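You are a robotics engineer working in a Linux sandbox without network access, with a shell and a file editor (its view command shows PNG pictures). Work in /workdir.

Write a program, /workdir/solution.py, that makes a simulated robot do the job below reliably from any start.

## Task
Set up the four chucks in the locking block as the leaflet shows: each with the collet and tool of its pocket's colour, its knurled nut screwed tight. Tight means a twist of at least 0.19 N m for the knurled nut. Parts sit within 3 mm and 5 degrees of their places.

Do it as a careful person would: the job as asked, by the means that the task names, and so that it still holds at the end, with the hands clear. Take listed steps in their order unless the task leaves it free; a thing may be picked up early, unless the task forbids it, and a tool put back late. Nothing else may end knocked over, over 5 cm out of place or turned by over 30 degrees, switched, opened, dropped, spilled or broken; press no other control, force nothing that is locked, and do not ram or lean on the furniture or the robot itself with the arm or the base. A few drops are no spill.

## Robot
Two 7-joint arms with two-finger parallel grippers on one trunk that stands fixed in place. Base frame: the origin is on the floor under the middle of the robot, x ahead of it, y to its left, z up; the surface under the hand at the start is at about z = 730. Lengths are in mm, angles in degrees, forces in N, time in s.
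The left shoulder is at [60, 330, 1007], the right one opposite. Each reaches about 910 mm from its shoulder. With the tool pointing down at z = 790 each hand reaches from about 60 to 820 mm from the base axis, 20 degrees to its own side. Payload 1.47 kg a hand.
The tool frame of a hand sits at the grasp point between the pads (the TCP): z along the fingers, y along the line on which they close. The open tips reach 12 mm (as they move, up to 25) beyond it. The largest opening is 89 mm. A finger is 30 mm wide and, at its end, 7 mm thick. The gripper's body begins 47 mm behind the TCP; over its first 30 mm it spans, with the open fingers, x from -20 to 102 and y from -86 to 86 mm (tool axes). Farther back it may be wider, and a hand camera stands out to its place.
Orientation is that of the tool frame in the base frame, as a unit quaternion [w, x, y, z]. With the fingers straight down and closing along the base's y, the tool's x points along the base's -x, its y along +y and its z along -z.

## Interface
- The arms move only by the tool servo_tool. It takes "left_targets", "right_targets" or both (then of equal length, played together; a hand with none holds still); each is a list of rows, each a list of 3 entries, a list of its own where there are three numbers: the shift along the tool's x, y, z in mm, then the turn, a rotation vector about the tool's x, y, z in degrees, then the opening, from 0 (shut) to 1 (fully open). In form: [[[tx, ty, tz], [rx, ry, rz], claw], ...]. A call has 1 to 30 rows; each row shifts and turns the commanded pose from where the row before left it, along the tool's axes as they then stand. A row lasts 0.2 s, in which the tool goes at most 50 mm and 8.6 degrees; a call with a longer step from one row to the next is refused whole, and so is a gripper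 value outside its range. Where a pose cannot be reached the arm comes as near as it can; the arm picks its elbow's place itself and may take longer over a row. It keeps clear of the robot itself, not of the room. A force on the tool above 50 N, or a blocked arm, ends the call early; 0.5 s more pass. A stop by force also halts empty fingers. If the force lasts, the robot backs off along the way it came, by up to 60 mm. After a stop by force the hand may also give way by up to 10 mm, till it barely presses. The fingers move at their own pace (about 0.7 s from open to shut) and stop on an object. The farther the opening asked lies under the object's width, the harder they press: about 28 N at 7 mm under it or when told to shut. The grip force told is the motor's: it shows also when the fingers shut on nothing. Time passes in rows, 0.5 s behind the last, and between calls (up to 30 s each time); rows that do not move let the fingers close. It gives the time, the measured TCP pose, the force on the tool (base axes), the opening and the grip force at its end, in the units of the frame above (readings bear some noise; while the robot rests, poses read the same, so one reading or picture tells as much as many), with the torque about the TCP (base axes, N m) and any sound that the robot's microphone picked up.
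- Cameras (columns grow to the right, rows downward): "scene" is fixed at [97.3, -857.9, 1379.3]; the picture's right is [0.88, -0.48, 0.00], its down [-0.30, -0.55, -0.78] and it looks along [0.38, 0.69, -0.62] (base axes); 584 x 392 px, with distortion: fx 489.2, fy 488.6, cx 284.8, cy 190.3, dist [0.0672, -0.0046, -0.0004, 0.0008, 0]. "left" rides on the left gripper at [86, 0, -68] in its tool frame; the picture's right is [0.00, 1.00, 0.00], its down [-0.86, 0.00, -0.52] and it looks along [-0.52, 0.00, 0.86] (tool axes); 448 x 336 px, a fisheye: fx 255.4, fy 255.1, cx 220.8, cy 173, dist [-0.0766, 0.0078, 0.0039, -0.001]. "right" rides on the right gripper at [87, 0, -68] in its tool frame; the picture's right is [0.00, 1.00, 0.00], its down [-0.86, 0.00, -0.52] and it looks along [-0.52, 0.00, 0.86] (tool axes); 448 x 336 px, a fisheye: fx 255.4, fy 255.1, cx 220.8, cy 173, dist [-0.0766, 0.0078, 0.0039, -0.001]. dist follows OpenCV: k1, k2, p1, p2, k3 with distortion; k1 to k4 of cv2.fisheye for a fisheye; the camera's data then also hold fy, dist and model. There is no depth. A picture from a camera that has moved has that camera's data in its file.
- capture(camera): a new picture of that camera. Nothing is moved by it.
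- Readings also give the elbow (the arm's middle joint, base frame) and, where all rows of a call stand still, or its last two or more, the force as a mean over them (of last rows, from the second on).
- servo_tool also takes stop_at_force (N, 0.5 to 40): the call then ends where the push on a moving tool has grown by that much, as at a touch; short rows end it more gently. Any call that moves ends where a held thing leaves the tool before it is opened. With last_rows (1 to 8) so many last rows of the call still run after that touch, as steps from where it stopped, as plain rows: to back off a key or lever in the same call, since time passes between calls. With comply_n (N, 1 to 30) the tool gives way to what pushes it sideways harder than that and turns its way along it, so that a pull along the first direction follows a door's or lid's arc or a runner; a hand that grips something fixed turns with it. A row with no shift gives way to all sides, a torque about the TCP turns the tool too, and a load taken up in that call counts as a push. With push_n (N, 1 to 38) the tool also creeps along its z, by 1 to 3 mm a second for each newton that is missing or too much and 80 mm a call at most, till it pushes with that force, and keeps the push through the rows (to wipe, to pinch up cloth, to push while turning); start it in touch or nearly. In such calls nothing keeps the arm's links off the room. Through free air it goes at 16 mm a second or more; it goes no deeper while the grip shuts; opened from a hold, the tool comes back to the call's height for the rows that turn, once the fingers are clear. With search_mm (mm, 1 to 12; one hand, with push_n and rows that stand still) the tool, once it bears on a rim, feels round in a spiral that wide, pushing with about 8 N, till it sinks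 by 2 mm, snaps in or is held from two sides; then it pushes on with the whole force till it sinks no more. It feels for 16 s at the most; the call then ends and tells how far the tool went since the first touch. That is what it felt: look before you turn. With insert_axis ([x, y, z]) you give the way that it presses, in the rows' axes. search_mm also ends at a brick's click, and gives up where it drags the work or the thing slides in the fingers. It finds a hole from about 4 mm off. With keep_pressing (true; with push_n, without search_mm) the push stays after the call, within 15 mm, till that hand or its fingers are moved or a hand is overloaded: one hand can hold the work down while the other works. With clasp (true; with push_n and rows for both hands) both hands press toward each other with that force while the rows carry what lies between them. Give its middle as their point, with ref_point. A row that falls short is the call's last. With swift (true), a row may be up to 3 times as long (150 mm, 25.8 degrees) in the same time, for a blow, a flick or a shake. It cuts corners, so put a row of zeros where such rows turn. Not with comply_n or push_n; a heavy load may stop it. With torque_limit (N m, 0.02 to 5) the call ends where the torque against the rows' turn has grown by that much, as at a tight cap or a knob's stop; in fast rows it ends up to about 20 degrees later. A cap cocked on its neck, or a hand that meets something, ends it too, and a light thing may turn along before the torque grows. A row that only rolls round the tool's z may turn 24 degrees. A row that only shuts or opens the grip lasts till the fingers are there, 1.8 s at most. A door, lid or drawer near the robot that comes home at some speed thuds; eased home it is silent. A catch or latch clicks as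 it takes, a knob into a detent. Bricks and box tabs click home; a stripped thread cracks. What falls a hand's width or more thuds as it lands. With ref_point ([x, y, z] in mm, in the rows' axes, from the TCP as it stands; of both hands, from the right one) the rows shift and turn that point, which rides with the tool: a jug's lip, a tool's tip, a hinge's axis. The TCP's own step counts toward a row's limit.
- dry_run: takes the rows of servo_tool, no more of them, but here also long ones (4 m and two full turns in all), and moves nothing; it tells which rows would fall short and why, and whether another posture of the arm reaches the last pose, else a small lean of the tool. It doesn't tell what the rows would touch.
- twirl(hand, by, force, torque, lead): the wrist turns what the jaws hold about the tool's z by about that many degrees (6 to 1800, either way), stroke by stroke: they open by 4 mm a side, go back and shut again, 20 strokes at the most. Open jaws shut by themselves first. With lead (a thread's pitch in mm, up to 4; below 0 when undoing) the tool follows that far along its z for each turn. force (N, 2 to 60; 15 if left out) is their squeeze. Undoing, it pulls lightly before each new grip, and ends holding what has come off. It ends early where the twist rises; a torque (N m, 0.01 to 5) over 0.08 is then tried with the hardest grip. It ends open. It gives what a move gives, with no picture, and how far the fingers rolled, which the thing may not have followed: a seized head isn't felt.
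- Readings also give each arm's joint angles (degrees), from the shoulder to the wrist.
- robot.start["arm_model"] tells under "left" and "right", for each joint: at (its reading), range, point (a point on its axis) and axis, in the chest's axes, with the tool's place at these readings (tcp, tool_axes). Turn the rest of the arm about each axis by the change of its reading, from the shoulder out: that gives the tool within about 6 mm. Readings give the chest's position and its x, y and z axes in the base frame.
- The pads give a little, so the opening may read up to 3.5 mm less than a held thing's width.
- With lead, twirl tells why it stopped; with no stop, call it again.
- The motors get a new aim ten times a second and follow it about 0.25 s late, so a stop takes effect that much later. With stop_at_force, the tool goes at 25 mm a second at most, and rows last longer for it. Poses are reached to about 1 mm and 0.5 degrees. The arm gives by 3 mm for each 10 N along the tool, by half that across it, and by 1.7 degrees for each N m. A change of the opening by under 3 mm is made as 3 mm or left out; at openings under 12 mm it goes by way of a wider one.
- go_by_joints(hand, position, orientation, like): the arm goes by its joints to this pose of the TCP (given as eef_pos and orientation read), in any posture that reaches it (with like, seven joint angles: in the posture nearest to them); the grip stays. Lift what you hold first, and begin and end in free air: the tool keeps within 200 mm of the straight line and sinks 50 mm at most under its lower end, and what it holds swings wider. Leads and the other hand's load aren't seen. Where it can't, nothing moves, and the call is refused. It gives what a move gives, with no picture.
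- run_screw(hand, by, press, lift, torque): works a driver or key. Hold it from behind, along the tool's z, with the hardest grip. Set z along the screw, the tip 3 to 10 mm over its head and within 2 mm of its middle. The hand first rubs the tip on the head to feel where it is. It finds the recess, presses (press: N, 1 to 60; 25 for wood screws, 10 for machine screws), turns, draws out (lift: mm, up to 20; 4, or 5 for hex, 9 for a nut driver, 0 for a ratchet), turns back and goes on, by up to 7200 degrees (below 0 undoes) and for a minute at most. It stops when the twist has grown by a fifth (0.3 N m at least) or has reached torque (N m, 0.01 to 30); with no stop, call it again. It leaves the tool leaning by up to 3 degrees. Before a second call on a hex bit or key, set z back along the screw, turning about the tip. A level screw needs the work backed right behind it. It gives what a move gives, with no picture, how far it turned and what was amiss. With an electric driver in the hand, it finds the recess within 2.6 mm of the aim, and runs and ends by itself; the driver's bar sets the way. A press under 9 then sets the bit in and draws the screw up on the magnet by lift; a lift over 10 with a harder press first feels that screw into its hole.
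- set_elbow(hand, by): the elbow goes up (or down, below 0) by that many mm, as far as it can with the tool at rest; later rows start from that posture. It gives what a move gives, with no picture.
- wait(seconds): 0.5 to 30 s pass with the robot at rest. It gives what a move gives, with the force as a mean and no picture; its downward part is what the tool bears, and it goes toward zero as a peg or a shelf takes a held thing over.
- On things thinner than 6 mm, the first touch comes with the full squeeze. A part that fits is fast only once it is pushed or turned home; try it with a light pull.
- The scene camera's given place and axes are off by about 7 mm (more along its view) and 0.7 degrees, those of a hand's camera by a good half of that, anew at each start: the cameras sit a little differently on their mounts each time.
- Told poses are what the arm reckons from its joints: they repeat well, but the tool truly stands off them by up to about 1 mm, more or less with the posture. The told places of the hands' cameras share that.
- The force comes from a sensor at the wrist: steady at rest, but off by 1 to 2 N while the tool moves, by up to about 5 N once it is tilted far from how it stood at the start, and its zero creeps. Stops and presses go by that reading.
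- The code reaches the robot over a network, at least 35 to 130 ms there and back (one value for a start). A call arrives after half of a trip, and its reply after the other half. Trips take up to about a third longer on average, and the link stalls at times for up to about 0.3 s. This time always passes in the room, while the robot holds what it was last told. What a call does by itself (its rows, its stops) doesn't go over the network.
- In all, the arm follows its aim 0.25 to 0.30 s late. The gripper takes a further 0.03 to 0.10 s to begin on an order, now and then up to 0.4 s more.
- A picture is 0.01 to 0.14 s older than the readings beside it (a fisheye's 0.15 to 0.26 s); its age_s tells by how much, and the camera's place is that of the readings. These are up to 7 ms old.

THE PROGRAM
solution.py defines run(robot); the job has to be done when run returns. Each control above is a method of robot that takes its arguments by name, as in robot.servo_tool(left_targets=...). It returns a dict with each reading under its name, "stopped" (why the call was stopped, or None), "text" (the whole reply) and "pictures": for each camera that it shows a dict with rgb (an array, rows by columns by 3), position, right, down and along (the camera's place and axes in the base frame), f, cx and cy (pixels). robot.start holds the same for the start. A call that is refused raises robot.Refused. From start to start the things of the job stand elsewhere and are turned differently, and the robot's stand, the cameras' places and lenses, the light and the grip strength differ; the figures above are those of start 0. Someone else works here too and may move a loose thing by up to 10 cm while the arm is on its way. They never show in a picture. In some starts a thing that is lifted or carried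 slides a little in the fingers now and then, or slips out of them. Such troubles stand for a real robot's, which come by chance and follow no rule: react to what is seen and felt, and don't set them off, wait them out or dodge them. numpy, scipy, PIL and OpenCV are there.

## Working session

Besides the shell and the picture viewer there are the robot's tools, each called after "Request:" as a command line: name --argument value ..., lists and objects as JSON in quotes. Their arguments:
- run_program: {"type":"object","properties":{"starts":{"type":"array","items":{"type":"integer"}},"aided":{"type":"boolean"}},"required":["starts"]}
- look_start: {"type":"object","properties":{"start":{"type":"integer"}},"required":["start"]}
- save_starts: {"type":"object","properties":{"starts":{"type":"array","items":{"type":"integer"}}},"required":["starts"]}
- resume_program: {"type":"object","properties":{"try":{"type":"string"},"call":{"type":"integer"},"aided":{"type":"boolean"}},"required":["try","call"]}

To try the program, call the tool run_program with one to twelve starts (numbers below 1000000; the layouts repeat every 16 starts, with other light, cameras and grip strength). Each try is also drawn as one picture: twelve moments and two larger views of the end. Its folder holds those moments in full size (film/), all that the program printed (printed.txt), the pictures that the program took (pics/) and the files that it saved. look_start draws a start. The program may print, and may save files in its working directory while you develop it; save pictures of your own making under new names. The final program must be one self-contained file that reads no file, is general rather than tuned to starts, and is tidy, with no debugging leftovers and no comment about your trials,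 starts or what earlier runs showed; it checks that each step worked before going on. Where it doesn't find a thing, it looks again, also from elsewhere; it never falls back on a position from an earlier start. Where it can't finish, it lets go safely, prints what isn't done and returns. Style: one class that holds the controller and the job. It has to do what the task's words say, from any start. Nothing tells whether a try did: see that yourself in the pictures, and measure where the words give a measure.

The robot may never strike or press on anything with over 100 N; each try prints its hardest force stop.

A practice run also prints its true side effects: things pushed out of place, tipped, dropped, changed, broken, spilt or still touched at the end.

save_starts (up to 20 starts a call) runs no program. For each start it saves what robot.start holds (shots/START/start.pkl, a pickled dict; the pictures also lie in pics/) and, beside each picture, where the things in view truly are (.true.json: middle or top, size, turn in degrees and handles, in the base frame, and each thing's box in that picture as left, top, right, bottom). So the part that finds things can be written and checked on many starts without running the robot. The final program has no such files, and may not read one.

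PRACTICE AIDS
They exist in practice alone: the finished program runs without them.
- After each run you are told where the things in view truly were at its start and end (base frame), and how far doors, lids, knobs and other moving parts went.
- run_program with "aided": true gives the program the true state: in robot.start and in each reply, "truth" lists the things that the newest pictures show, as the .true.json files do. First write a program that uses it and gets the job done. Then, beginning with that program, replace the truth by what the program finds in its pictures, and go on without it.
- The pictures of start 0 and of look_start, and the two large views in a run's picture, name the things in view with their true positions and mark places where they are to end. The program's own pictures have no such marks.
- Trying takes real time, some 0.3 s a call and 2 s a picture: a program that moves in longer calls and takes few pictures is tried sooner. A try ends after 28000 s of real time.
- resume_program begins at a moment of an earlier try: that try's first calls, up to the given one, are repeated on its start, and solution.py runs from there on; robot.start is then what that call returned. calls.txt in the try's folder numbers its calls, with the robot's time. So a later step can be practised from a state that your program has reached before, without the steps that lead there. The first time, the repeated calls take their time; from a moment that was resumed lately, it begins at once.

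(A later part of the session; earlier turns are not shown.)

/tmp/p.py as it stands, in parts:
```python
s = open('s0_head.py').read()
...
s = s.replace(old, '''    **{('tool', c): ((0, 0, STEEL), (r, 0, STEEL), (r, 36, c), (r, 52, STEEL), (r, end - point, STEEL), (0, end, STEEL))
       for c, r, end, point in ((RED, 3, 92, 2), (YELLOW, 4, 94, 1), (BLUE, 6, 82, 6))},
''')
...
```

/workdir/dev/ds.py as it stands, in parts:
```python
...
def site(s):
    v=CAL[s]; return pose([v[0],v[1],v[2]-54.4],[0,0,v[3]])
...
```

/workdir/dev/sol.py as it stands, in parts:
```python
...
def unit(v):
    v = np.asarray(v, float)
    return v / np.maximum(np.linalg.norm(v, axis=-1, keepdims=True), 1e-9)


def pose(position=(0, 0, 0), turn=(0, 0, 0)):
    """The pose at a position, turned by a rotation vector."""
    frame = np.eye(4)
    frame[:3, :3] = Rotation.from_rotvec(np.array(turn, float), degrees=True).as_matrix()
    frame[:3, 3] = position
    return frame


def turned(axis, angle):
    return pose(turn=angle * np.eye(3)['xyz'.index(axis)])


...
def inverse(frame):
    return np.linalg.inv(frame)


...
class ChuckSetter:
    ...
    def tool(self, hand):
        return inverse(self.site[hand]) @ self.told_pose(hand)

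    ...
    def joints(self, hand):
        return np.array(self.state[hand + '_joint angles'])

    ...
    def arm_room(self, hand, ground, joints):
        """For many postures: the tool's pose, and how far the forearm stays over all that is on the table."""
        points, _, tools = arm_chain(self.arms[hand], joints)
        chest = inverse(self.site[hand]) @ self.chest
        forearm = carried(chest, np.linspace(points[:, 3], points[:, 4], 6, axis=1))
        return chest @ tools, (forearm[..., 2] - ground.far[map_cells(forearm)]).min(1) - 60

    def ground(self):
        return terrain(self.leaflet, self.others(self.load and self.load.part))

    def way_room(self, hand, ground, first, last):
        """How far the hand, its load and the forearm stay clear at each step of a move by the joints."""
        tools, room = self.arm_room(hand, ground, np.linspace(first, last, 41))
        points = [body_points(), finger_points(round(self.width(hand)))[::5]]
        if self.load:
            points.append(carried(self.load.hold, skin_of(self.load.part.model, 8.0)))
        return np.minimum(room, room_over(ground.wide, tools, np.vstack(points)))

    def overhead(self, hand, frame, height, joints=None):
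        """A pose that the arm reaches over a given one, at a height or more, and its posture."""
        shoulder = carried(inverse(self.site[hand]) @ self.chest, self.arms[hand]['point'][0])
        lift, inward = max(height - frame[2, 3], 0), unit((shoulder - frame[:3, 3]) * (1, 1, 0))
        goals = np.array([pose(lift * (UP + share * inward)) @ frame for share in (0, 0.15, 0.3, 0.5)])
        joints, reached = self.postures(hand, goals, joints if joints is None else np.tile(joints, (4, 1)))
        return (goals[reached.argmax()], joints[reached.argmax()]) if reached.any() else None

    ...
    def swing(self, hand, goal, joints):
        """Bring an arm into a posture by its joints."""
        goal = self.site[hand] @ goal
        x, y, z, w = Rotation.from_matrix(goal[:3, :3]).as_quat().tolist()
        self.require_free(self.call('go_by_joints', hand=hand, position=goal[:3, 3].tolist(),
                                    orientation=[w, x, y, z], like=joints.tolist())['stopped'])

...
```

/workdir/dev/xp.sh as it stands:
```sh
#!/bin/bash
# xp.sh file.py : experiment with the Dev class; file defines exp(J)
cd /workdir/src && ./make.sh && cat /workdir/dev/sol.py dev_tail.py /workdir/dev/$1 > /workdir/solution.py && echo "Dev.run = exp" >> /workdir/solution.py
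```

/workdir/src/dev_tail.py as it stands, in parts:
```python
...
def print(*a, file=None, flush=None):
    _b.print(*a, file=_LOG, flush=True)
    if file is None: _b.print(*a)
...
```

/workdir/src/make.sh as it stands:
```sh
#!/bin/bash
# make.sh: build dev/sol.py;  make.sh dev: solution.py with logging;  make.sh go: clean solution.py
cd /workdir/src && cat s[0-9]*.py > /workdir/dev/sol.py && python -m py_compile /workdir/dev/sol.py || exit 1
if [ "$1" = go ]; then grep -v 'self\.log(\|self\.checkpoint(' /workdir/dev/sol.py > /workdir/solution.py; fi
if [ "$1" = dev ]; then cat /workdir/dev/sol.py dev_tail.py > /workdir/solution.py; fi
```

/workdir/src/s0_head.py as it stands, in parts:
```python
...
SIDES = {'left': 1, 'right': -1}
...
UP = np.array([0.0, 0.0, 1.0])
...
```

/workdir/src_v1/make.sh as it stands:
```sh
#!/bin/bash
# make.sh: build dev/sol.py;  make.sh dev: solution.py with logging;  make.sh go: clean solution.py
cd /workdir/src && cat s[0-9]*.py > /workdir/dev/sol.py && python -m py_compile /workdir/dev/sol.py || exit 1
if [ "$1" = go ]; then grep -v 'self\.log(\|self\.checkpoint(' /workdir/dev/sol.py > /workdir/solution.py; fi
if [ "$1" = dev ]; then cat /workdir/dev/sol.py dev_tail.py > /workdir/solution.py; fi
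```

```bash
cd /workdir/dev; export OMP_NUM_THREADS=1; cat ../runs/018_start11/log.txt | cut -c1-600; python odd.py 018_start1 018_start2 018_start3 | cut -c1-190 | head -150
```

```text
#0 t0 cross right 285.0999999999999 False [25.5, 7.0, 13.8, 90.3, -1.7, 82.9, -140.6] [38.2, 6.9, 0.0, 90.3, -0.0, 82.8, -141.8]
#2 t9 swept right [-0.1, 0.7, -0.8] [21.2, -1.6, -17.2, 0.0, -8.4, 0.6, 8.2] [-53.5, -27.9, 0.0, 133.4, -0.0, 74.5, 1.5]
#2 t9 noway left [[-0.999, 0.035, 0.0, -119.747], [0.035, 0.999, -0.0, 321.675], [-0.0, 0.0, -1.0, 353.7], [0.0, 0.0, 0.0, 1.0]] [[0.842, 0.232, 0.486, 37.225], [0.201, -0.973, 0.116, 381.43], [0.5, -0.0, -0.866, 215.134], [0.0, 0.0, 0.0, 1.0]] [-57.2, -40.7, 30.0, 124.9, 19.1, 91.7, 147.0] (array([[  0.8,   0.2,   0.5,  37.2],
       [  0.2,  -1. ,   0.1, 381.4],
       [  0.5,  -0. ,  -0.9, 215.1],
       [  0. ,   0. ,   0. ,   1. ]]), array([-15.3, -14.8,   0. , 146.7,  -0.2,  18.1,   0.2]))
Trouble: there is no clear way for the left hand
#2 t9 noway left [[-0.999, 0.035, 0.0, -119.747], [0.035, 0.999, -0.0, 321.675], [-0.0, 0.0, -1.0, 353.7], [0.0, 0.0, 0.0, 1.0]] [[0.602, 0.799, -0.0, -212.436], [0.799, -0.602, -0.0, 535.64], [-0.0, 0.0, -1.0, 285.1], [0.0, 0.0, 0.0, 1.0]] [-57.2, -40.7, 30.0, 124.9, 19.1, 91.7, 147.0] (array([[   0.6,    0.8,   -0. , -212.4],
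       [   0.8,   -0.6,   -0. ,  535.6],
       [  -0. ,    0. ,   -1. ,  285.1],
       [   0. ,    0. ,    0. ,    1. ]]), array([-53.5, -27.9,  -0. , 133.4,  -0. ,  74.5,   1.5]))
Trouble: there is no clear way for the left hand
Not done: the red pocket lacks its chuck, collet, tool, nut.
Not done: the yellow pocket lacks its chuck, collet, tool, nut.
Not done: the green pocket lacks its chuck, collet, tool, nut.
Not done: the blue pocket lacks its chuck, collet, tool, nut.
== checkpoint end call 2 cpu 3
real 6 s
===== 018_start1
#41 t85 swept right [-0.3, 0.9, -1.0] [20.0, -2.8, -23.7, -1.5, -34.0, 5.1, 23.3] [-11.1, -51.2, -0.0, 170.4, -0.1, 30.8, 0.2]
#92 t194 cross right 178.65836072202706 True [86.2, 6.5, -59.0, 131.7, 8.0, 45.4, -84.3] [27.8, -2.1, -0.1, 127.2, 0.2, 55.1, -78.5]
#124 t244 track chuck: mv [0.1 -0.2 -0. ] rot [-0. 0. -0.5] err [0.1 -1.1 -0.1] tilt 0.0/0 spin 0.2 0.63 345 1561
#197 t345 found chuck: [227. 248. 37.] err [157.2 -200.2 25.1] tilt 152.3/90 spin -82.9 0.16 1911 2690
#198 t350 swept left [-0.2, -0.3, 0.5] [43.6, 7.9, -53.4, -2.5, -38.6, -3.2, 39.6] [-2.8, 14.0, -0.0, 152.8, 4.2, -26.8, -91.5]
#200 t352 cross left 108.81026117522714 True [41.1, 22.1, -53.6, 150.3, -33.8, -30.1, -52.2] [-1.8, 8.0, -0.3, 153.3, 6.6, -21.3, -93.7]
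#217 t385 swept left [0.3, 0.1, 0.7] [7.8, 2.0, 4.1, -12.9, 96.2, 4.9, -88.6] [6.2, 22.2, 2.2, 129.5, -9.3, -11.8, 155.5]
#219 t386 found chuck: [229. 252. 39.] err [158.5 -196.1 27.6] tilt 156.9/90 spin 57.4 0.16 504 1902
#243 t426 plan chuck: at [70.2 446.9 10.5] tilt 90 left cost 34 slant -30 open 52 -> [0. 37.5 6. ] True
#245 t433 swept left [0.1, 0.1, 1.2] [-29.9, 9.5, 45.5, 2.8, -31.4, -13.4, 17.0] [-29.4, 48.0, 0.0, 78.1, 48.3, 93.5, -135.8]
#249 t437 track chuck: mv [1.5 -0.2 1.8] rot [0.4 3. -0.3] err [0.5 -2.9 -0.5] tilt 92.9/90 spin -89.6 0.46 2044 2774
#253 t442 track chuck: mv [0.6 0.3 -1.6] rot [0.1 -2.9 0.2] err [0.2 -1.8 0.3] tilt 90.0/90 spin -89.7 0.55 1893 2633
#260 t450 hold chuck: mv [-13.7 0.4 3. ] rot [-0.2 -30.5 0.2] err [0.9 -2. -0.4] tilt 59.6/59 spin -63.0 0.59 0.07
#265 t459 hold chuck: mv [-0.2 -0. -1.4] rot [0.1 -3.9 0.1] err [-0.6 -0.8 -0.5] tilt 4.4/5 spin -47.3 0.67 0.33
#281 t478 down chuck: (0, 0, 0) True 6.6
#290 t488 down chuck: (0, 0, 3) True 6.5
#295 t495 down chuck: (0, 0, -3) True 6.5
#300 t501 down chuck: (0, 0, 6) True 6.5
#307 t510 down chuck: (0, 0, -6) True 6.5
#316 t522 down chuck: (0, 0, 9) True 6.3
#322 t529 down chuck: (0, 0, -9) True 6.5
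#326 t533 check chuck: mv [0.4 -0. -5.6] rot [-0.1 0.4 -0.1] err [-0.9 -0.3 -1. ] tilt 0.5/0 spin -38.0 0.55 321 1530
#359 t585 down chuck: (0, 0, 0) True 4.5
#364 t591 down chuck: (0, 0, 3) True 5.5
#369 t597 down chuck: (0, 0, -3) True 4.8
#374 t604 down chuck: (0, 0, 6) True 6.3
#379 t610 down chuck: (0, 0, -6) True 6.7
#384 t616 down chuck: (0, 0, 9) True 6.5
#390 t624 down chuck: (0, 0, -9) True 6.6
#433 t688 swept left [0.5, 1.3, -0.2] [-50.5, 10.1, 54.4, -1.7, -35.3, 6.1, 23.6] [30.3, 15.7, -0.0, 114.9, -2.4, 29.4, -54.8]
#435 t689 cross left 217.7594803131653 True [-20.0, 26.0, 54.4, 113.0, -37.6, 35.7, -31.2] [30.1, 11.5, 0.2, 111.1, -1.8, 37.5, -55.4]
#449 t707 hold green collet: mv [-0.2 0.1 -0.1] rot [0. 0. 0.] err [0.9 -0.9 -0.2] tilt 0.2/0 0.52 0.34
#482 t753 hold blue collet: mv [-0.2 0.3 -1.1] rot [0. -0.2 0.2] err [0.7 -1.2 -0.1] tilt 0.6/0 0.69 0.37
#492 t769 down blue collet: (0, 0, 0) False 2.6
#515 t796 hold yellow collet: mv [-0.2 0.2 -0.2] rot [-0.1 0. 0. ] err [-0. -1.4 0.2] tilt 0.2/0 0.66 0.48
#563 t860 shift yellow tool: [0.4 -1.4 0. ]
#690 t1039 track nut: mv [0.8 0. -0. ] rot [0. 0. 0.] err [88.1 -23.4 0.7] tilt 0.0/0 0.01 -1378.94 1380
Trouble: the nut is no longer where it was
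#710 t1063 hold nut: mv [0.1 0.7 0.1] rot [-0. -0. -0.] err [-0.5 1. 0.8] tilt 0.2/0 0.42 0.34
#715 t1070 hold nut: mv [0. 0.2 0. ] rot [0. -0. -0.] err [0.1 -0. 0.9] tilt 0.2/0 0.43 0.38
#719 t1079 down nut: (0, 0, 0) True 5.0
#726 t1088 down nut: (-1.5, 0, 0) True -0.2
#735 t1099 cross right 105.20372297620546 True [34.8, -18.9, -52.5, 150.6, -21.9, 43.3, 16.7] [-16.3, -11.9, -0.2, 151.3, -0.0, 40.6, 0.1]
#751 t1121 hold nut: mv [0. 0.8 0. ] rot [0. -0. -0.] err [-0.5 0.4 0.7] tilt 0.2/0 0.40 0.37
#756 t1129 hold nut: mv [0. 0.2 -0. ] rot [-0. 0. -0.] err [-0.3 0.2 1. ] tilt 0.4/0 0.42 0.39
#759 t1136 down nut: (0, 0, 0) True 5.0
#768 t1145 down nut: (-1.5, 0, 0) True 4.9
#773 t1151 down nut: (1.5, 0, 0) True 4.8
#778 t1158 down nut: (0, 1.4, 0) True -0.2
#795 t1182 swept right [-0.2, 0.3, 0.3] [-41.5, 6.9, 41.5, -2.5, -40.0, 6.3, 28.4] [-1.8, 19.9, -0.0, 122.3, -0.6, 17.8, -149.0]
#797 t1183 found nut: [193. -123. 21.] err [55.5 162.6 12.9] tilt 25.6/31 0.11 1034 1122
#813 t1211 hold nut: mv [0.1 -0. 0.1] rot [0. -0. 0.] err [-0.7 0.5 0.8] tilt 0.2/1 0.42 0.38
#819 t1221 down nut: (0, 0, 0) True 5.5
#824 t1227 down nut: (-1.5, 0, 0) True 0.0
#828 t1232 check nut: mv [0.5 0.1 -2.3] rot [-0. 0.5 -0. ] err [0.7 1.6 2.9] tilt 0.5/0 0.56 507 1126
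#846 t1281 swept right [-0.0, 0.1, 0.8] [-40.4, 8.1, 44.9, -2.3, -35.1, 6.6, 22.7] [14.7, 22.0, -0.0, 109.4, -2.2, 28.7, -115.1]
#851 t1286 found nut: [15. -71. 76.] err [15.2 -32.5 -27.4] tilt 44.3/0 0.15 500 997
#870 t1324 swept right [-0.0, 0.1, 0.7] [-47.4, -6.9, 55.2, -7.0, 69.1, 11.5, -53.1] [21.0, -14.7, 0.0, 155.5, -0.6, -0.8, 0.6]
#872 t1326 cross right 219.97452859563532 True [-26.4, -21.6, 55.2, 148.5, 68.5, 10.7, -52.6] [18.2, -17.0, 4.0, 154.2, 6.3, 3.1, -4.9]
#875 t1334 swept right [-0.7, 0.4, -0.2] [15.9, -0.6, -22.1, -2.8, -37.4, 3.9, 27.5] [22.5, -29.4, -0.2, 163.9, -9.5, 5.6, -139.7]
#897 t1364 hold nut: mv [0.1 0.6 0.1] rot [-0. -0. 0.] err [-0.2 0.5 0.5] tilt 0.3/0 0.40 0.31
#902 t1372 shift nut: [-0.4 -1.1 0. ]
#918 t1461 twirl nut: None 1070.0 125.9
#920 t1480 twirl nut: the twist at the wrist rose to the torque asked for 10.0 126.4
#931 t1561 twirl nut: None 1070.0 126.0
#936 t1583 twirl nut: the twist at the wrist rose to the torque asked for 16.0 127.3
#948 t1663 twirl nut: None 1020.0 127.2
#954 t1687 twirl nut: the twist at the wrist rose to the torque asked for 47.0 127.6
#964 t1764 twirl nut: None 1030.0 127.2
#966 t1784 twirl nut: the twist at the wrist rose to the torque asked for 47.0 127.2
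All four chucks are set up and their nuts are tight.
real 1261 s
===== 018_start2
#37 t77 swept left [1.6, -0.1, -0.7] [69.6, -22.2, -48.5, -2.6, -35.1, 13.4, 34.8] [-53.5, -27.9, 0.0, 133.4, -0.0, 74.5, 1.5]
#71 t170 swept left [0.1, 0.6, -0.1] [106.7, -27.8, -105.8, -2.9, -42.4, 8.0, 30.5] [-2.2, 5.7, 0.0, 131.5, 0.0, 22.9, -0.1]
#73 t171 cross left 118.2318304552627 True [104.3, -22.1, -105.6, 128.8, -42.4, 30.6, 30.5] [-2.2, 5.6, -0.0, 131.6, -0.6, 22.8, 0.7]
#116 t225 seen chuck: [-117. 413. 35.] err [-1. -0.4 -0.6] tilt 0.0/0 spin 0.9 0.70 474 1830
#123 t234 track chuck: mv [-0.4 0.1 -0.1] rot [0. 0. -0.2] err [-1.1 -0.7 -0.4] tilt 0.0/0 spin -0.4 0.59 522 2123
#140 t258 check chuck: mv [0. -0.3 -0.2] rot [-0. 0.3 0. ] err [-1.3 0.1 -0.7] tilt 0.3/0 spin -0.3 0.66 352 1565
#193 t340 track chuck: mv [-0.1 -0.1 -0.4] rot [0. 0.5 0.5] err [-1.3 -0.1 -0.2] tilt 73.3/74 spin 32.5 0.58 331 1167
#201 t349 hold chuck: mv [12.9 0.6 3.5] rot [0.3 36.2 -0.3] err [-0.8 -0.9 0.2] tilt 37.7/38 spin 11.1 0.67 0.15
#206 t360 hold chuck: mv [0.4 0.1 0.6] rot [-0.1 2.6 0.5] err [-1.3 0.7 -1.1] tilt 2.7/2 spin 4.1 0.72 0.44
#215 t372 down chuck: (0, 0, 0) True 5.3
#221 t379 down chuck: (0, 0, 3) False 0.5
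#225 t383 check chuck: mv [0.1 -0.5 -0.4] rot [-0.3 0. 0.5] err [-0.9 1.1 -0.5] tilt 0.3/0 spin 0.3 0.66 305 1677
#236 t402 track red collet: mv [-1.1 0.2 0.3] rot [-0. 0. -0.] err [-1.9 -0.5 -1. ] tilt 0.0/0 0.59 168 569
#240 t406 track red collet: mv [-0.7 0.3 0.1] rot [0. -0. 0.] err [-2.5 -1. -0.9] tilt 0.0/0 0.54 29 464
#245 t411 hold red collet: mv [-0.1 0.4 -0.1] rot [0. 0. -0.] err [-3.2 0. -1.2] tilt 0.2/0 0.55 0.43
#249 t416 hold red collet: mv [-0.1 0.3 -0.1] rot [0.1 0. -0.1] err [-2. 1.5 -1.2] tilt 0.2/0 0.73 0.56
#271 t446 track blue collet: mv [-0.2 0.5 -0. ] rot [-0. -0. 0.] err [-2. 0.8 -0.7] tilt 0.0/0 0.67 600 688
#276 t450 hold blue collet: mv [0.1 0.7 0.1] rot [0.1 -0. -0. ] err [-2. 1.7 -0.6] tilt 0.0/0 0.68 0.63
#280 t455 hold blue collet: mv [0.1 0. 0.1] rot [0.1 0. 0. ] err [-2. 0.9 -1.3] tilt 0.2/0 0.68 0.63
#285 t463 down blue collet: (0, 0, 0) False 2.3
#304 t488 track yellow collet: mv [-0. 0.2 -0. ] rot [0. 0. 0.] err [-1.9 0.6 -0.8] tilt 0.0/0 0.70 409 568
#338 t530 track green collet: mv [-0.4 -0.1 -0. ] rot [0. 0. -0.] err [-2. 1.5 -0.9] tilt 0.0/0 0.68 342 716
#348 t541 hold green collet: mv [0. 0. 0.] rot [0.1 0. 0. ] err [-1.9 0.9 -1.9] tilt 0.1/0 0.71 0.64
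#359 t559 swept left [-2.9, -0.7, -1.4] [31.4, -4.0, -25.3, 0.1, -13.3, 1.7, 13.2] [-53.5, -27.9, 0.0, 133.4, -0.0, 74.5, 1.5]
#413 t629 shift blue tool: [1.2 -0.6 0. ]
#559 t829 swept right [-0.7, 0.5, 0.5] [-45.4, 6.0, 53.8, -1.8, 32.1, -2.1, -31.4] [6.1, 10.1, -0.0, 156.4, -2.1, -26.5, 30.8]
#561 t830 cross right 124.32951502195687 True [-39.8, 16.4, 54.0, 154.5, 29.3, -28.5, -0.4] [5.4, 1.9, 0.1, 156.8, -4.6, -18.6, 32.9]
#636 t1014 twirl nut: the twist at the wrist rose to the torque asked for 1032.0 126.4
#645 t1087 twirl nut: None 960.0 126.6
#650 t1116 twirl nut: the twist at the wrist rose to the torque asked for 120.0 127.4
#659 t1192 twirl nut: None 1070.0 125.6
#663 t1212 twirl nut: the twist at the wrist rose to the torque asked for 2.0 126.9
#673 t1288 twirl nut: None 1060.0 125.5
#676 t1308 twirl nut: the twist at the wrist rose to the torque asked for 11.0 127.1
All four chucks are set up and their nuts are tight.
real 966 s
===== 018_start3
#39 t85 swept right [0.1, -0.2, 0.2] [24.6, -2.8, -27.7, -1.9, -33.7, 4.6, 24.3] [-16.3, -33.1, -0.0, 160.7, -0.0, 22.4, 0.0]
#73 t143 found chuck: [25. 173. 51.] err [3.7 -8.4 7.3] tilt 136.2/28 spin -70.2 0.23 1174 2334
#77 t178 swept right [-0.1, -0.5, -0.5] [-34.7, 8.3, 44.2, -2.0, 25.9, -3.5, -38.9] [24.1, 27.7, 0.0, 134.4, -1.4, -37.1, 30.5]
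#108 t220 swept right [-1.0, 1.0, 0.2] [65.7, -19.9, -46.8, -2.0, -32.9, 11.6, 32.8] [-53.5, -27.9, -0.0, 133.4, 0.0, 74.5, 1.5]
#186 t320 swept left [-0.2, 0.2, 0.5] [-5.3, 0.4, 11.5, -0.9, 30.8, -0.3, -27.2] [23.3, 10.9, 1.0, 139.5, -6.2, -10.5, 34.5]
#197 t334 found chuck: [21. 183. 39.] err [0.5 0.4 -4.8] tilt 34.0/28 spin -87.9 0.24 1311 1918
#202 t348 swept left [-0.5, -0.2, 0.4] [-18.6, 1.8, 28.0, -1.9, 43.2, -1.6, -39.1] [23.0, 10.9, 0.3, 142.1, -8.5, -13.1, 125.9]
#207 t365 swept right [-1.6, 1.0, 1.8] [132.9, -101.4, -107.1, -0.6, -76.7, 4.2, 42.0] [28.0, 36.5, 0.0, 85.6, 32.9, 51.1, -85.8]
#218 t376 hold chuck: mv [-1.5 0.2 0.4] rot [0.2 -5.8 0.1] err [-0. 0.4 -0.3] tilt 22.1/22 spin -0.9 0.63 0.29
#218 t376 cross right 222.05854003427555 True [160.6, -64.0, -105.0, 83.2, -42.4, 58.4, -44.0] [27.0, 31.8, 0.0, 79.4, 29.7, 61.3, -80.3]
Trouble: it found no way there; nothing moved
#220 t379 cross right 226.05625313751045 True [161.4, -60.5, -101.6, 78.4, -39.4, 65.1, -44.0] [26.9, 31.8, 0.0, 78.8, 29.6, 61.9, -80.2]
#222 t381 cross right 214.235164413407 True [161.5, -60.3, -101.4, 78.0, -39.2, 65.4, -44.0] [26.9, 31.7, 0.0, 78.8, 29.5, 61.9, -80.1]
Trouble: it found no way there; nothing moved
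#223 t381 cross right 226.05625313751045 True [161.5, -60.3, -101.4, 78.0, -39.2, 65.4, -44.0] [26.9, 31.7, 0.0, 78.8, 29.5, 61.9, -80.1]
#228 t391 hold chuck: mv [-1.3 -0. -0.6] rot [0.2 -4.7 0.6] err [0. -0.3 0.3] tilt 4.8/5 spin 0.6 0.67 0.41
#266 t451 found chuck: [-1. -38. 58.] err [0.4 0.2 -0.1] tilt 0.0/0 spin -13.8 0.69 361 1461
#294 t488 down chuck: (0, 0, 0) True 5.7
#299 t494 down chuck: (0, 0, 3) True 5.8
#304 t500 down chuck: (0, 0, -3) True 5.9
#309 t506 down chuck: (0, 0, 6) True 5.9
#316 t514 down chuck: (0, 0, -6) True 5.7
#321 t520 down chuck: (0, 0, 9) True 5.8
#330 t529 down chuck: (0, 0, -9) True 5.8
#334 t533 check chuck: mv [-0.1 0.5 -6.2] rot [0.1 0.1 -0. ] err [-0.1 -0.2 0.6] tilt 0.2/0 spin -32.9 0.58 964 1565
#349 t553 track chuck: mv [-0.4 0.5 -0.1] rot [-0. -0. 0.4] err [-0.9 -0.1 -0.4] tilt 0.0/0 spin 0.6 0.63 315 1530
#442 t678 swept left [0.4, -0.3, -0.2] [-38.6, 12.7, 53.0, -3.7, 38.0, -5.9, -54.4] [22.0, 27.8, 0.0, 129.6, -5.0, -32.5, 32.4]
#444 t680 cross left 173.4584143024573 True [-16.6, 40.5, 53.0, 125.9, 32.9, -38.5, -22.0] [21.1, 21.6, 1.2, 130.3, -4.9, -27.1, 32.1]
#448 t697 swept right [1.7, 0.3, 3.5] [0.7, -0.0, -1.4, -0.3, 1.5, -0.0, -0.4] [28.0, 55.5, 0.0, 61.7, 1.4, 47.8, -4.6]
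#470 t723 down blue collet: (0, 0, 0) False 2.3
#510 t789 swept left [-1.3, -1.9, 4.8] [19.6, -1.9, -15.7, -0.4, -8.0, 1.4, 8.3] [-53.4, -27.9, 0.0, 133.4, 0.0, 74.5, 1.5]
#567 t861 hold blue tool: mv [0. 0. 0.] rot [0.2 -0. -0. ] err [0.4 0.4 -0. ] tilt 0.3/0 0.81 0.65
#572 t867 hold blue tool: mv [0. 0.1 0. ] rot [0.1 -0. -0. ] err [-0. 0.4 -0.5] tilt 0.5/0 0.80 0.65
#591 t893 swept right [-0.3, 1.6, -0.5] [-27.9, 2.5, 36.8, -2.1, 37.9, -1.5, -34.7] [-11.1, 9.3, 0.0, 147.0, -3.8, -16.3, 32.4]
#624 t940 swept right [0.1, -0.6, -0.2] [-30.6, 2.8, 39.7, -2.5, 39.1, -1.1, -35.7] [-6.2, 8.4, 0.0, 148.3, -3.7, -16.7, 32.3]
#731 t1082 track nut: mv [-1.2 2.6 -0. ] rot [0. 0. 0.] err [-92.9 -42.7 0.2] tilt 0.0/0 0.05 -1334.06 1394
Trouble: the nut is no longer where it was
#755 t1117 cross right 210.05854003427555 True [32.3, -1.9, -5.2, 157.1, -77.8, 11.7, -76.6] [37.2, -32.2, -0.2, 155.9, -24.4, 38.6, -125.3]
#778 t1154 seen nut: [-151. -389. 10.] err [-94. -41. -0.5] tilt 25.2/0 0.05 -1289.77 1353
```

```bash
cd /workdir/dev; sed -n 236,242p ../runs/017_start2/calls.txt | cut -c1-200; cat > x2.py <<'E'
def exp(J):
    rnd = np.random.default_rng(1); hand = 'right'
    J.site = {h: pose((489, -70, 742)) for h in SIDES}; J.leaflet = pose((172, 48, -12)) @ turned('y', 30)
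    g = J.ground()
    def go(hand, goal, q):
        q0 = J.joints(hand); t0 = J.state['time_s']
        tools = J.arm_room(hand, g, np.linspace(q0, q, 41))[0]; P = tools[:, :3, 3]
        d = unit(P[-1] - P[0]); s = np.clip((P - P[0]) @ d, 0, np.linalg.norm(P[-1] - P[0])); dev = np.linalg.norm(P - P[0] - s[:, None] * d, axis=1).max()
        sag = min(P[0, 2], P[-1, 2]) - P[:, 2].min(); L = np.linalg.norm(np.diff(P, axis=0), axis=1).sum()
        try: J.swing(hand, goal, q); r = ''
        except Exception as e: r = str(e)
        print('dq', (q - q0).round(), 'len %.0f dev %.0f sag %.0f t %.2f' % (L, dev, sag, J.state['time_s'] - t0), 'off %.0f' % np.abs(J.joints(hand) - q).max(), r, file=_LOG)
    rest = inverse(J.site['left']) @ J.chest @ pose((260, 600, 20), 235 * UP) @ turned('y', 180)
    go('left', *J.overhead('left', rest, -np.inf))
    for k in range(45):
        while True:
            goal = pose((rnd.uniform(-220, 60), rnd.uniform(-500, 250), rnd.uniform(250, 300)), rnd.uniform(0, 360) * UP) @ turned('y', 180) @ turned('y', rnd.uniform(-25, 25))
            if k % 3 == 2: goal = J.tool(hand) @ pose((*rnd.uniform(-80, 80, 2), 0), rnd.uniform(-1, 1, 3) * (10, 10, 50)); goal[2, 3] = 270
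            o = J.overhead(hand, goal, -np.inf)
            if o and J.way_room(hand, g, J.joints(hand), o[1]).min() > 30: break
        go(hand, *o)
E
./xp.sh x2.py
```

```text
236 367.3 s go_by_joints
237 368.4 s wait
238 368.4 s capture
239 372.3 s go_by_joints
240 374.8 s go_by_joints
241 376.2 s servo_tool
242 379.6 s go_by_joints
```

Request:
run_program --starts '[0]' --aided true

```text
start 0: the program ran to its end; ended at 152 s after 46 calls; force stops 0; side effects: none; picture: runs/019_start0/film.png
truly, at the start (base frame, mm): collet chuck middle [378.0, 18.0, 788.0], turned -18.0 degrees; red collet middle [304.0, 209.0, 759.0], turned 66.0 degrees; twist drill middle [529.0, -375.0, 788.0], turned -90.0 degrees; collet chuck middle [306.0, 266.0, 788.0], turned 93.0 degrees; yellow collet middle [387.0, -202.0, 759.0], turned 56.0 degrees; reamer middle [529.0, -425.0, 789.0], turned -90.0 degrees; collet chuck middle [320.0, -81.0, 788.0], turned 142.0 degrees; green collet middle [373.0, 130.0, 759.0], turned -14.0 degrees; edge finder middle [529.0, -325.0, 781.0], turned -90.0 degrees; collet chuck middle [591.0, 55.0, 788.0], turned 125.0 degrees; blue collet middle [601.0, 140.0, 759.0], turned 23.0 degrees; spot drill middle [529.0, -275.0, 783.0], turned -90.0 degrees; knurled nut middle [330.0, -189.0, 753.0], turned 13.0 degrees; knurled nut middle [591.0, -179.0, 753.0], turned -54.0 degrees; knurled nut middle [321.0, -466.0, 753.0], turned -29.0 degrees; knurled nut middle [450.0, -269.0, 753.0], turned 124.0 degrees
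truly, at the end (base frame, mm): collet chuck middle [378.0, 18.0, 788.0], turned -18.0 degrees; red collet middle [304.0, 209.0, 759.0], turned 66.0 degrees; twist drill middle [529.0, -375.0, 788.0], turned -90.0 degrees; collet chuck middle [306.0, 266.0, 788.0], turned 93.0 degrees; yellow collet middle [387.0, -202.0, 759.0], turned 56.0 degrees; reamer middle [529.0, -425.0, 789.0], turned -90.0 degrees; collet chuck middle [320.0, -81.0, 788.0], turned 142.0 degrees; green collet middle [373.0, 130.0, 759.0], turned -14.0 degrees; edge finder middle [529.0, -325.0, 781.0], turned -90.0 degrees; collet chuck middle [591.0, 55.0, 788.0], turned 125.0 degrees; blue collet middle [601.0, 140.0, 759.0], turned 23.0 degrees; spot drill middle [529.0, -275.0, 783.0], turned -90.0 degrees; knurled nut middle [330.0, -189.0, 753.0], turned 13.0 degrees; knurled nut middle [591.0, -179.0, 753.0], turned -54.0 degrees; knurled nut middle [321.0, -466.0, 753.0], turned -29.0 degrees; knurled nut middle [450.0, -269.0, 753.0], turned 124.0 degrees
real 58 s
```

```bash
cd /workdir/runs; cat 019_start0/log.txt | cut -c1-150
```

```text
dq [-93. -17.  13.  13.   2.   5. 153.] len 535 dev 91 sag 0 t 4.20 off 1 
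dq [-22.  56.  47. -40.  16.  -9.  36.] len 409 dev 82 sag 0 t 2.80 off 2 
dq [-11.   4.  -2.  -9.  21.  29. 128.] len 99 dev 12 sag 4 t 4.10 off 1 
dq [  6.  14.  -1. -21.   3.  12. -18.] len 60 dev 3 sag 0 t 1.40 off 2 
dq [-19. -27.  -2.  41. -23. -19. 142.] len 295 dev 25 sag 0 t 3.60 off 5 
dq [ -59.  -26.    5.   26.   15.  -18. -278.] len 333 dev 33 sag 0 t 6.40 off 1 
dq [ 8.  8.  1. -6. -4. -2. 44.] len 62 dev 2 sag 0 t 1.70 off 2 
dq [ 45.   0.  -2.  -4.  -8.  15. 238.] len 275 dev 24 sag 0 t 5.50 off 5 
dq [  25.   24.   -4.  -24.   -7.   -7. -213.] len 218 dev 16 sag 0 t 5.10 off 3 
dq [  0. -18.  -3.  21.   6.  -4.  31.] len 87 dev 3 sag 0 t 1.50 off 1 
dq [ -72.  -20.   -1.   18.   24.   14. -113.] len 393 dev 53 sag 0 t 3.10 off 1 
dq [ 56. -21.   1.  13. -19. -13. 197.] len 207 dev 15 sag 0 t 4.70 off 0 
dq [ -5.   8.   0.   0.   8. -11.  26.] len 55 dev 2 sag 0 t 1.50 off 3 
dq [ 34.  27.  -2. -21.   4.  -1.  14.] len 248 dev 21 sag 0 t 1.60 off 2 
dq [-69. -12.  -2.  12.  -6. -10.  64.] len 555 dev 87 sag 0 t 3.10 off 1 
dq [   8.    9.   -1.  -10.  -12.    7. -317.] len 33 dev 1 sag 0 t 7.90 off 3 
dq [ 32.  10.   3. -16.   9.  12. 115.] len 307 dev 26 sag 0 t 3.20 off 13 
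dq [ 16. -41. -13.  40.  -0.   2. 203.] len 215 dev 18 sag 0 t 4.80 off 1 
dq [ -7.  -6.  -1.   0.  -3.  14. -45.] len 76 dev 2 sag 0 t 1.80 off 1 
dq [-26.  40.   1. -26. -15. -20. -17.] len 279 dev 25 sag 0 t 1.70 off 1 
dq [  61.   31.    0.  -40.   18.    7. -111.] len 644 dev 102 sag 0 t 3.20 off 2 
dq [  4.  13.  -2. -18.   3.   8. -10.] len 49 dev 2 sag 0 t 1.20 off 2 
dq [-93. -53.  -2.  68.   4. -27. 175.] len 884 dev 188 sag 0 t 4.40 off 0 
dq [  56.   -0.   -0.    5.  -31.   -7. -264.] len 335 dev 30 sag 0 t 6.10 off 0 
dq [  5.   0.   0.  -4.   7.   7. -47.] len 51 dev 1 sag 0 t 1.80 off 2 
dq [-28. -17.   2.  11.  31.   4. 288.] len 113 dev 6 sag 1 t 6.50 off 2 
dq [   3.    3.   -1.   -3.    0.   -5. -170.] len 38 dev 0 sag 0 t 4.20 off 1 
dq [-21.   0.   1.   3.  12.  -0. -24.] len 100 dev 3 sag 0 t 1.40 off 0 
dq [-13.  26.  -0. -25. -20.  11. -31.] len 169 dev 9 sag 0 t 1.60 off 2 
dq [ 85.  29.   2. -36.  10.  19. 145.] len 787 dev 153 sag 0 t 3.70 off 4 
dq [10. -8. -4.  8. -6. -3. 52.] len 49 dev 1 sag 0 t 2.00 off 1 
dq [ -23.  -17.   -1.   24.  -31.  -25. -211.] len 306 dev 22 sag 0 t 5.00 off 2 
dq [-29. -33.   2.  28.  20.  26.  85.] len 315 dev 38 sag 0 t 2.50 off 0 
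dq [ 15.  -5.   0.   1.   3.   1. -20.] len 78 dev 3 sag 0 t 1.30 off 0 
dq [-64.  27.  -0. -16.   6. -17. 106.] len 366 dev 56 sag 0 t 2.90 off 2 
dq [  82.   40.    2.  -51.    6.   22. -205.] len 729 dev 142 sag 0 t 4.90 off 5 
dq [ -4.  17.  -5. -26.   7.  16. -13.] len 60 dev 4 sag 0 t 1.40 off 3 
dq [ 28. -47.  -3.  70. -24. -58.   2.] len 180 dev 23 sag 0 t 2.30 off 1 
dq [-79.  -3.  -1.  -3.  -9.  37.  98.] len 709 dev 136 sag 10 t 3.00 off 2 
dq [ -4. -30.   2.  27.   1. -11.  12.] len 93 dev 8 sag 0 t 1.60 off 0 
dq [ 16.  27.   0. -21.  27. -22. 193.] len 282 dev 11 sag 0 t 4.70 off 4 
dq [  34.  -13.   -4.    8.   -7.   24. -122.] len 246 dev 23 sag 0 t 3.30 off 1 
dq [ -2.  -1.  -1.   2.   4.   3. -13.] len 22 dev 0 sag 0 t 1.10 off 1 
dq [-56. -14.  -1.   7.  -3.  -6. 133.] len 314 dev 39 sag 0 t 3.50 off 2 
dq [  83.   -5.   -1.   15.  -17.  -23. -294.] len 412 dev 65 sag 0 t 6.60 off 1 
dq [ 5. -7.  1.  1. 11.  5. 32.] len 65 dev 1 sag 0 t 1.60 off 0 
== checkpoint end call 46 cpu 3
real 58 s
```

```bash
cd /workdir/runs; grep -v "cross\|swept\|==" 018_start1/log.txt | awk '{n=substr($1,2)+0; if(n>=236 && n<=400) print}' | sed 's/  */ /g' | cut -c1-170; echo; grep -v "cross\|swept\|==" 018_start3/log.txt | awk '{n=substr($1,2)+0; if(n>=731 && n<=870 || $1=="Trouble:") print}' | sed 's/  */ /g' | cut -c1-170
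```

```text
#243 t426 found chuck: [ 70. 447. 10.] err [ 0.4 -0.6 -1.4] tilt 90.0/90 spin 89.8 0.57 1937 2798
#243 t426 plan chuck: at [ 70.2 446.9 10.5] tilt 90 left cost 34 slant -30 open 52 -> [ 0. 37.5 6. ] True
#249 t437 track chuck: mv [ 1.5 -0.2 1.8] rot [ 0.4 3. -0.3] err [ 0.5 -2.9 -0.5] tilt 92.9/90 spin -89.6 0.46 2044 2774
#253 t442 track chuck: mv [ 0.6 0.3 -1.6] rot [ 0.1 -2.9 0.2] err [ 0.2 -1.8 0.3] tilt 90.0/90 spin -89.7 0.55 1893 2633
#257 t446 shut chuck: w 31.8 g 28
#260 t450 hold chuck: mv [-13.7 0.4 3. ] rot [ -0.2 -30.5 0.2] err [ 0.9 -2. -0.4] tilt 59.6/59 spin -63.0 0.59 0.07
#265 t459 hold chuck: mv [-0.2 -0. -1.4] rot [ 0.1 -3.9 0.1] err [-0.6 -0.8 -0.5] tilt 4.4/5 spin -47.3 0.67 0.33
#270 t464 hold chuck: mv [-0. 0. 0.] rot [ 0.1 -0. 0. ] err [-0.9 -0.4 0.3] tilt 0.1/0 spin -47.1 0.69 0.68
#270 t464 shift chuck: [-0.4 0.6 0. ]
#281 t478 down chuck: (0, 0, 0) True 6.6
#290 t488 down chuck: (0, 0, 3) True 6.5
#295 t495 down chuck: (0, 0, -3) True 6.5
#300 t501 down chuck: (0, 0, 6) True 6.5
#307 t510 down chuck: (0, 0, -6) True 6.5
#316 t522 down chuck: (0, 0, 9) True 6.3
#322 t529 down chuck: (0, 0, -9) True 6.5
#326 t533 check chuck: mv [ 0.4 -0. -5.6] rot [-0.1 0.4 -0.1] err [-0.9 -0.3 -1. ] tilt 0.5/0 spin -38.0 0.55 321 1530
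#335 t552 seen chuck: [-0. 38. 59.] err [0.1 1.3 1.4] tilt 0.2/0 spin -43.4 0.60 442 1387
#335 t552 plan chuck: at [-0.3 37.8 59. ] tilt 0 right cost 4 slant 0 open 52 -> [ 0. 37.5 6. ] True
#341 t560 track chuck: mv [-0.1 0.8 0. ] rot [-0. 0. 3.4] err [0.6 0.7 1.4] tilt 0.2/0 spin 1.1 0.63 561 1530
#345 t565 track chuck: mv [-0.1 -0.1 -0. ] rot [-0. 0. 1.1] err [0.5 0.7 1.4] tilt 0.2/0 spin -0.1 0.64 822 1652
#347 t567 shut chuck: w 31.8 g 28
#350 t570 hold chuck: mv [0. 1. 0.] rot [0. 0. 0.5] err [0.2 0.6 1.6] tilt 0.1/0 spin -0.6 0.69 0.64
#355 t576 hold chuck: mv [0. 0.1 0. ] rot [-0.1 0. 0.1] err [-0. 0.4 1.6] tilt 0.5/0 spin -0.3 0.67 0.60
#355 t576 shift chuck: [-0.3 -0.1 0. ]
#359 t585 down chuck: (0, 0, 0) True 4.5
#364 t591 down chuck: (0, 0, 3) True 5.5
#369 t597 down chuck: (0, 0, -3) True 4.8
#374 t604 down chuck: (0, 0, 6) True 6.3
#379 t610 down chuck: (0, 0, -6) True 6.7
#384 t616 down chuck: (0, 0, 9) True 6.5
#390 t624 down chuck: (0, 0, -9) True 6.6
#394 t628 check chuck: mv [ 0.3 0.4 -0.3] rot [ 0.1 -0.1 -0.2] err [0.3 0.5 0.9] tilt 0.2/0 spin -0.8 0.64 826 1555

Trouble: it found no way there; nothing moved
Trouble: it found no way there; nothing moved
#731 t1082 track nut: mv [-1.2 2.6 -0. ] rot [0. 0. 0.] err [-92.9 -42.7 0.2] tilt 0.0/0 0.05 -1334.06 1394
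Trouble: the nut is no longer where it was
#744 t1103 found nut: [-202. -20. 6.] err [-0.2 -0.1 -0.7] tilt 24.8/24 0.69 943 1314
#744 t1103 plan nut: at [-202.2 -20. 6.1] tilt 25 right cost 14 slant 0 open 62 -> [ 0. 112.5 93. ] True
#748 t1110 track nut: mv [ 0.1 0.3 -0.9] rot [-0.3 -0. -0. ] err [-0.6 0.2 0. ] tilt 24.8/24 0.64 667 1328
#751 t1113 track nut: mv [ 0.4 0.1 -0.4] rot [-0.1 0.5 -0. ] err [-1.2 0.3 0.2] tilt 24.4/24 0.54 715 1446
#752 t1115 shut nut: w 41.2 g 28
#755 t1117 hold nut: mv [0.2 0.2 0.2] rot [-0. -0. 0.] err [-0.6 0.5 1.1] tilt 24.3/24 0.47 0.42
#761 t1128 hold nut: mv [0.1 0. 0.1] rot [-0. -0. 0.] err [-0.4 0.2 0.1] tilt 0.4/0 0.52 0.50
#761 t1128 shift nut: [1. 0.1 0. ]
#766 t1137 down nut: (0, 0, 0) True 0.1
#770 t1141 check nut: mv [-0.1 -0.1 -0.5] rot [-0. 0.2 -0. ] err [0.7 0.8 0.9] tilt 0.2/0 0.62 761 1144
#778 t1154 seen nut: [-151. -389. 10.] err [-94. -41. -0.5] tilt 25.2/0 0.05 -1289.77 1353
#784 t1165 found nut: [ -56. -348. 11.] err [ 0.2 -0.1 0.3] tilt 0.0/0 0.82 987 1352
#797 t1187 seen nut: [ -56. -348. 11.] err [ 0.1 -0.2 0.1] tilt 0.0/0 0.79 973 1314
#797 t1187 plan nut: at [ -56.4 -348.3 11. ] tilt 0 right cost 8 slant 0 open 62 -> [ 0. 37.5 93. ] True
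#802 t1195 track nut: mv [ 0.2 0.4 -0. ] rot [-0. 0. 0.] err [ 0.2 -0.6 0.2] tilt 0.0/0 0.53 1201 1394
#806 t1199 track nut: mv [ 0. 0. -0.1] rot [-0. 0. 0.] err [ 0.2 -0.6 0.2] tilt 0.0/0 0.50 1408 1456
#807 t1201 shut nut: w 41.6 g 28
#810 t1203 hold nut: mv [ 0. 0.2 -0. ] rot [-0. 0. -0.] err [-0.2 0. 0.1] tilt 0.3/0 0.43 0.42
Trouble: the hand cannot place the nut as it holds it
#815 t1211 hold nut: mv [-0. -0. -0.] rot [-0. 0. -0.] err [ 0.1 0.1 -0.2] tilt 0.2/0 0.45 0.45
#815 t1211 shift nut: [0.9 0. 0. ]
#821 t1218 down nut: (0, 0, 0) True -0.2
#836 t1238 found nut: [-134. -0. 11.] err [-0.3 0.6 0.3] tilt 0.0/0 0.86 862 1254
#842 t1248 seen nut: [-134. -0. 11.] err [-0.5 0.7 0.3] tilt 0.0/0 0.77 851 1261
#842 t1248 plan nut: at [-134.5 -0.2 11.2] tilt 0 right cost 7 slant 0 open 62 -> [ 0. 37.5 93. ] True
#846 t1253 track nut: mv [ 0.1 0.1 -0. ] rot [-0. -0. 0.] err [-0.4 0.7 0.3] tilt 0.0/0 0.66 1212 1394
#849 t1256 track nut: mv [ 0.1 0.1 -0.1] rot [0. 0. 0.] err [-0.2 0.7 0.4] tilt 0.0/0 0.55 1395 1456
#850 t1258 shut nut: w 41.6 g 28
#853 t1260 hold nut: mv [0.1 0.2 0.1] rot [ 0. -0. -0.] err [-0.1 0.1 0. ] tilt 0.3/0 0.50 0.49
#858 t1266 hold nut: mv [0.1 0. 0. ] rot [-0. -0. 0.] err [ 0.3 -0.2 -0.4] tilt 0.4/0 0.51 0.51
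#858 t1266 shift nut: [0. 0.2 0. ]
#863 t1275 down nut: (0, 0, 0) False 2.1
#867 t1280 check nut: mv [-0.1 -0. -0.3] rot [-0.1 0.2 -0. ] err [-0.2 0.8 0.6] tilt 0.2/0 0.58 779 1144
```

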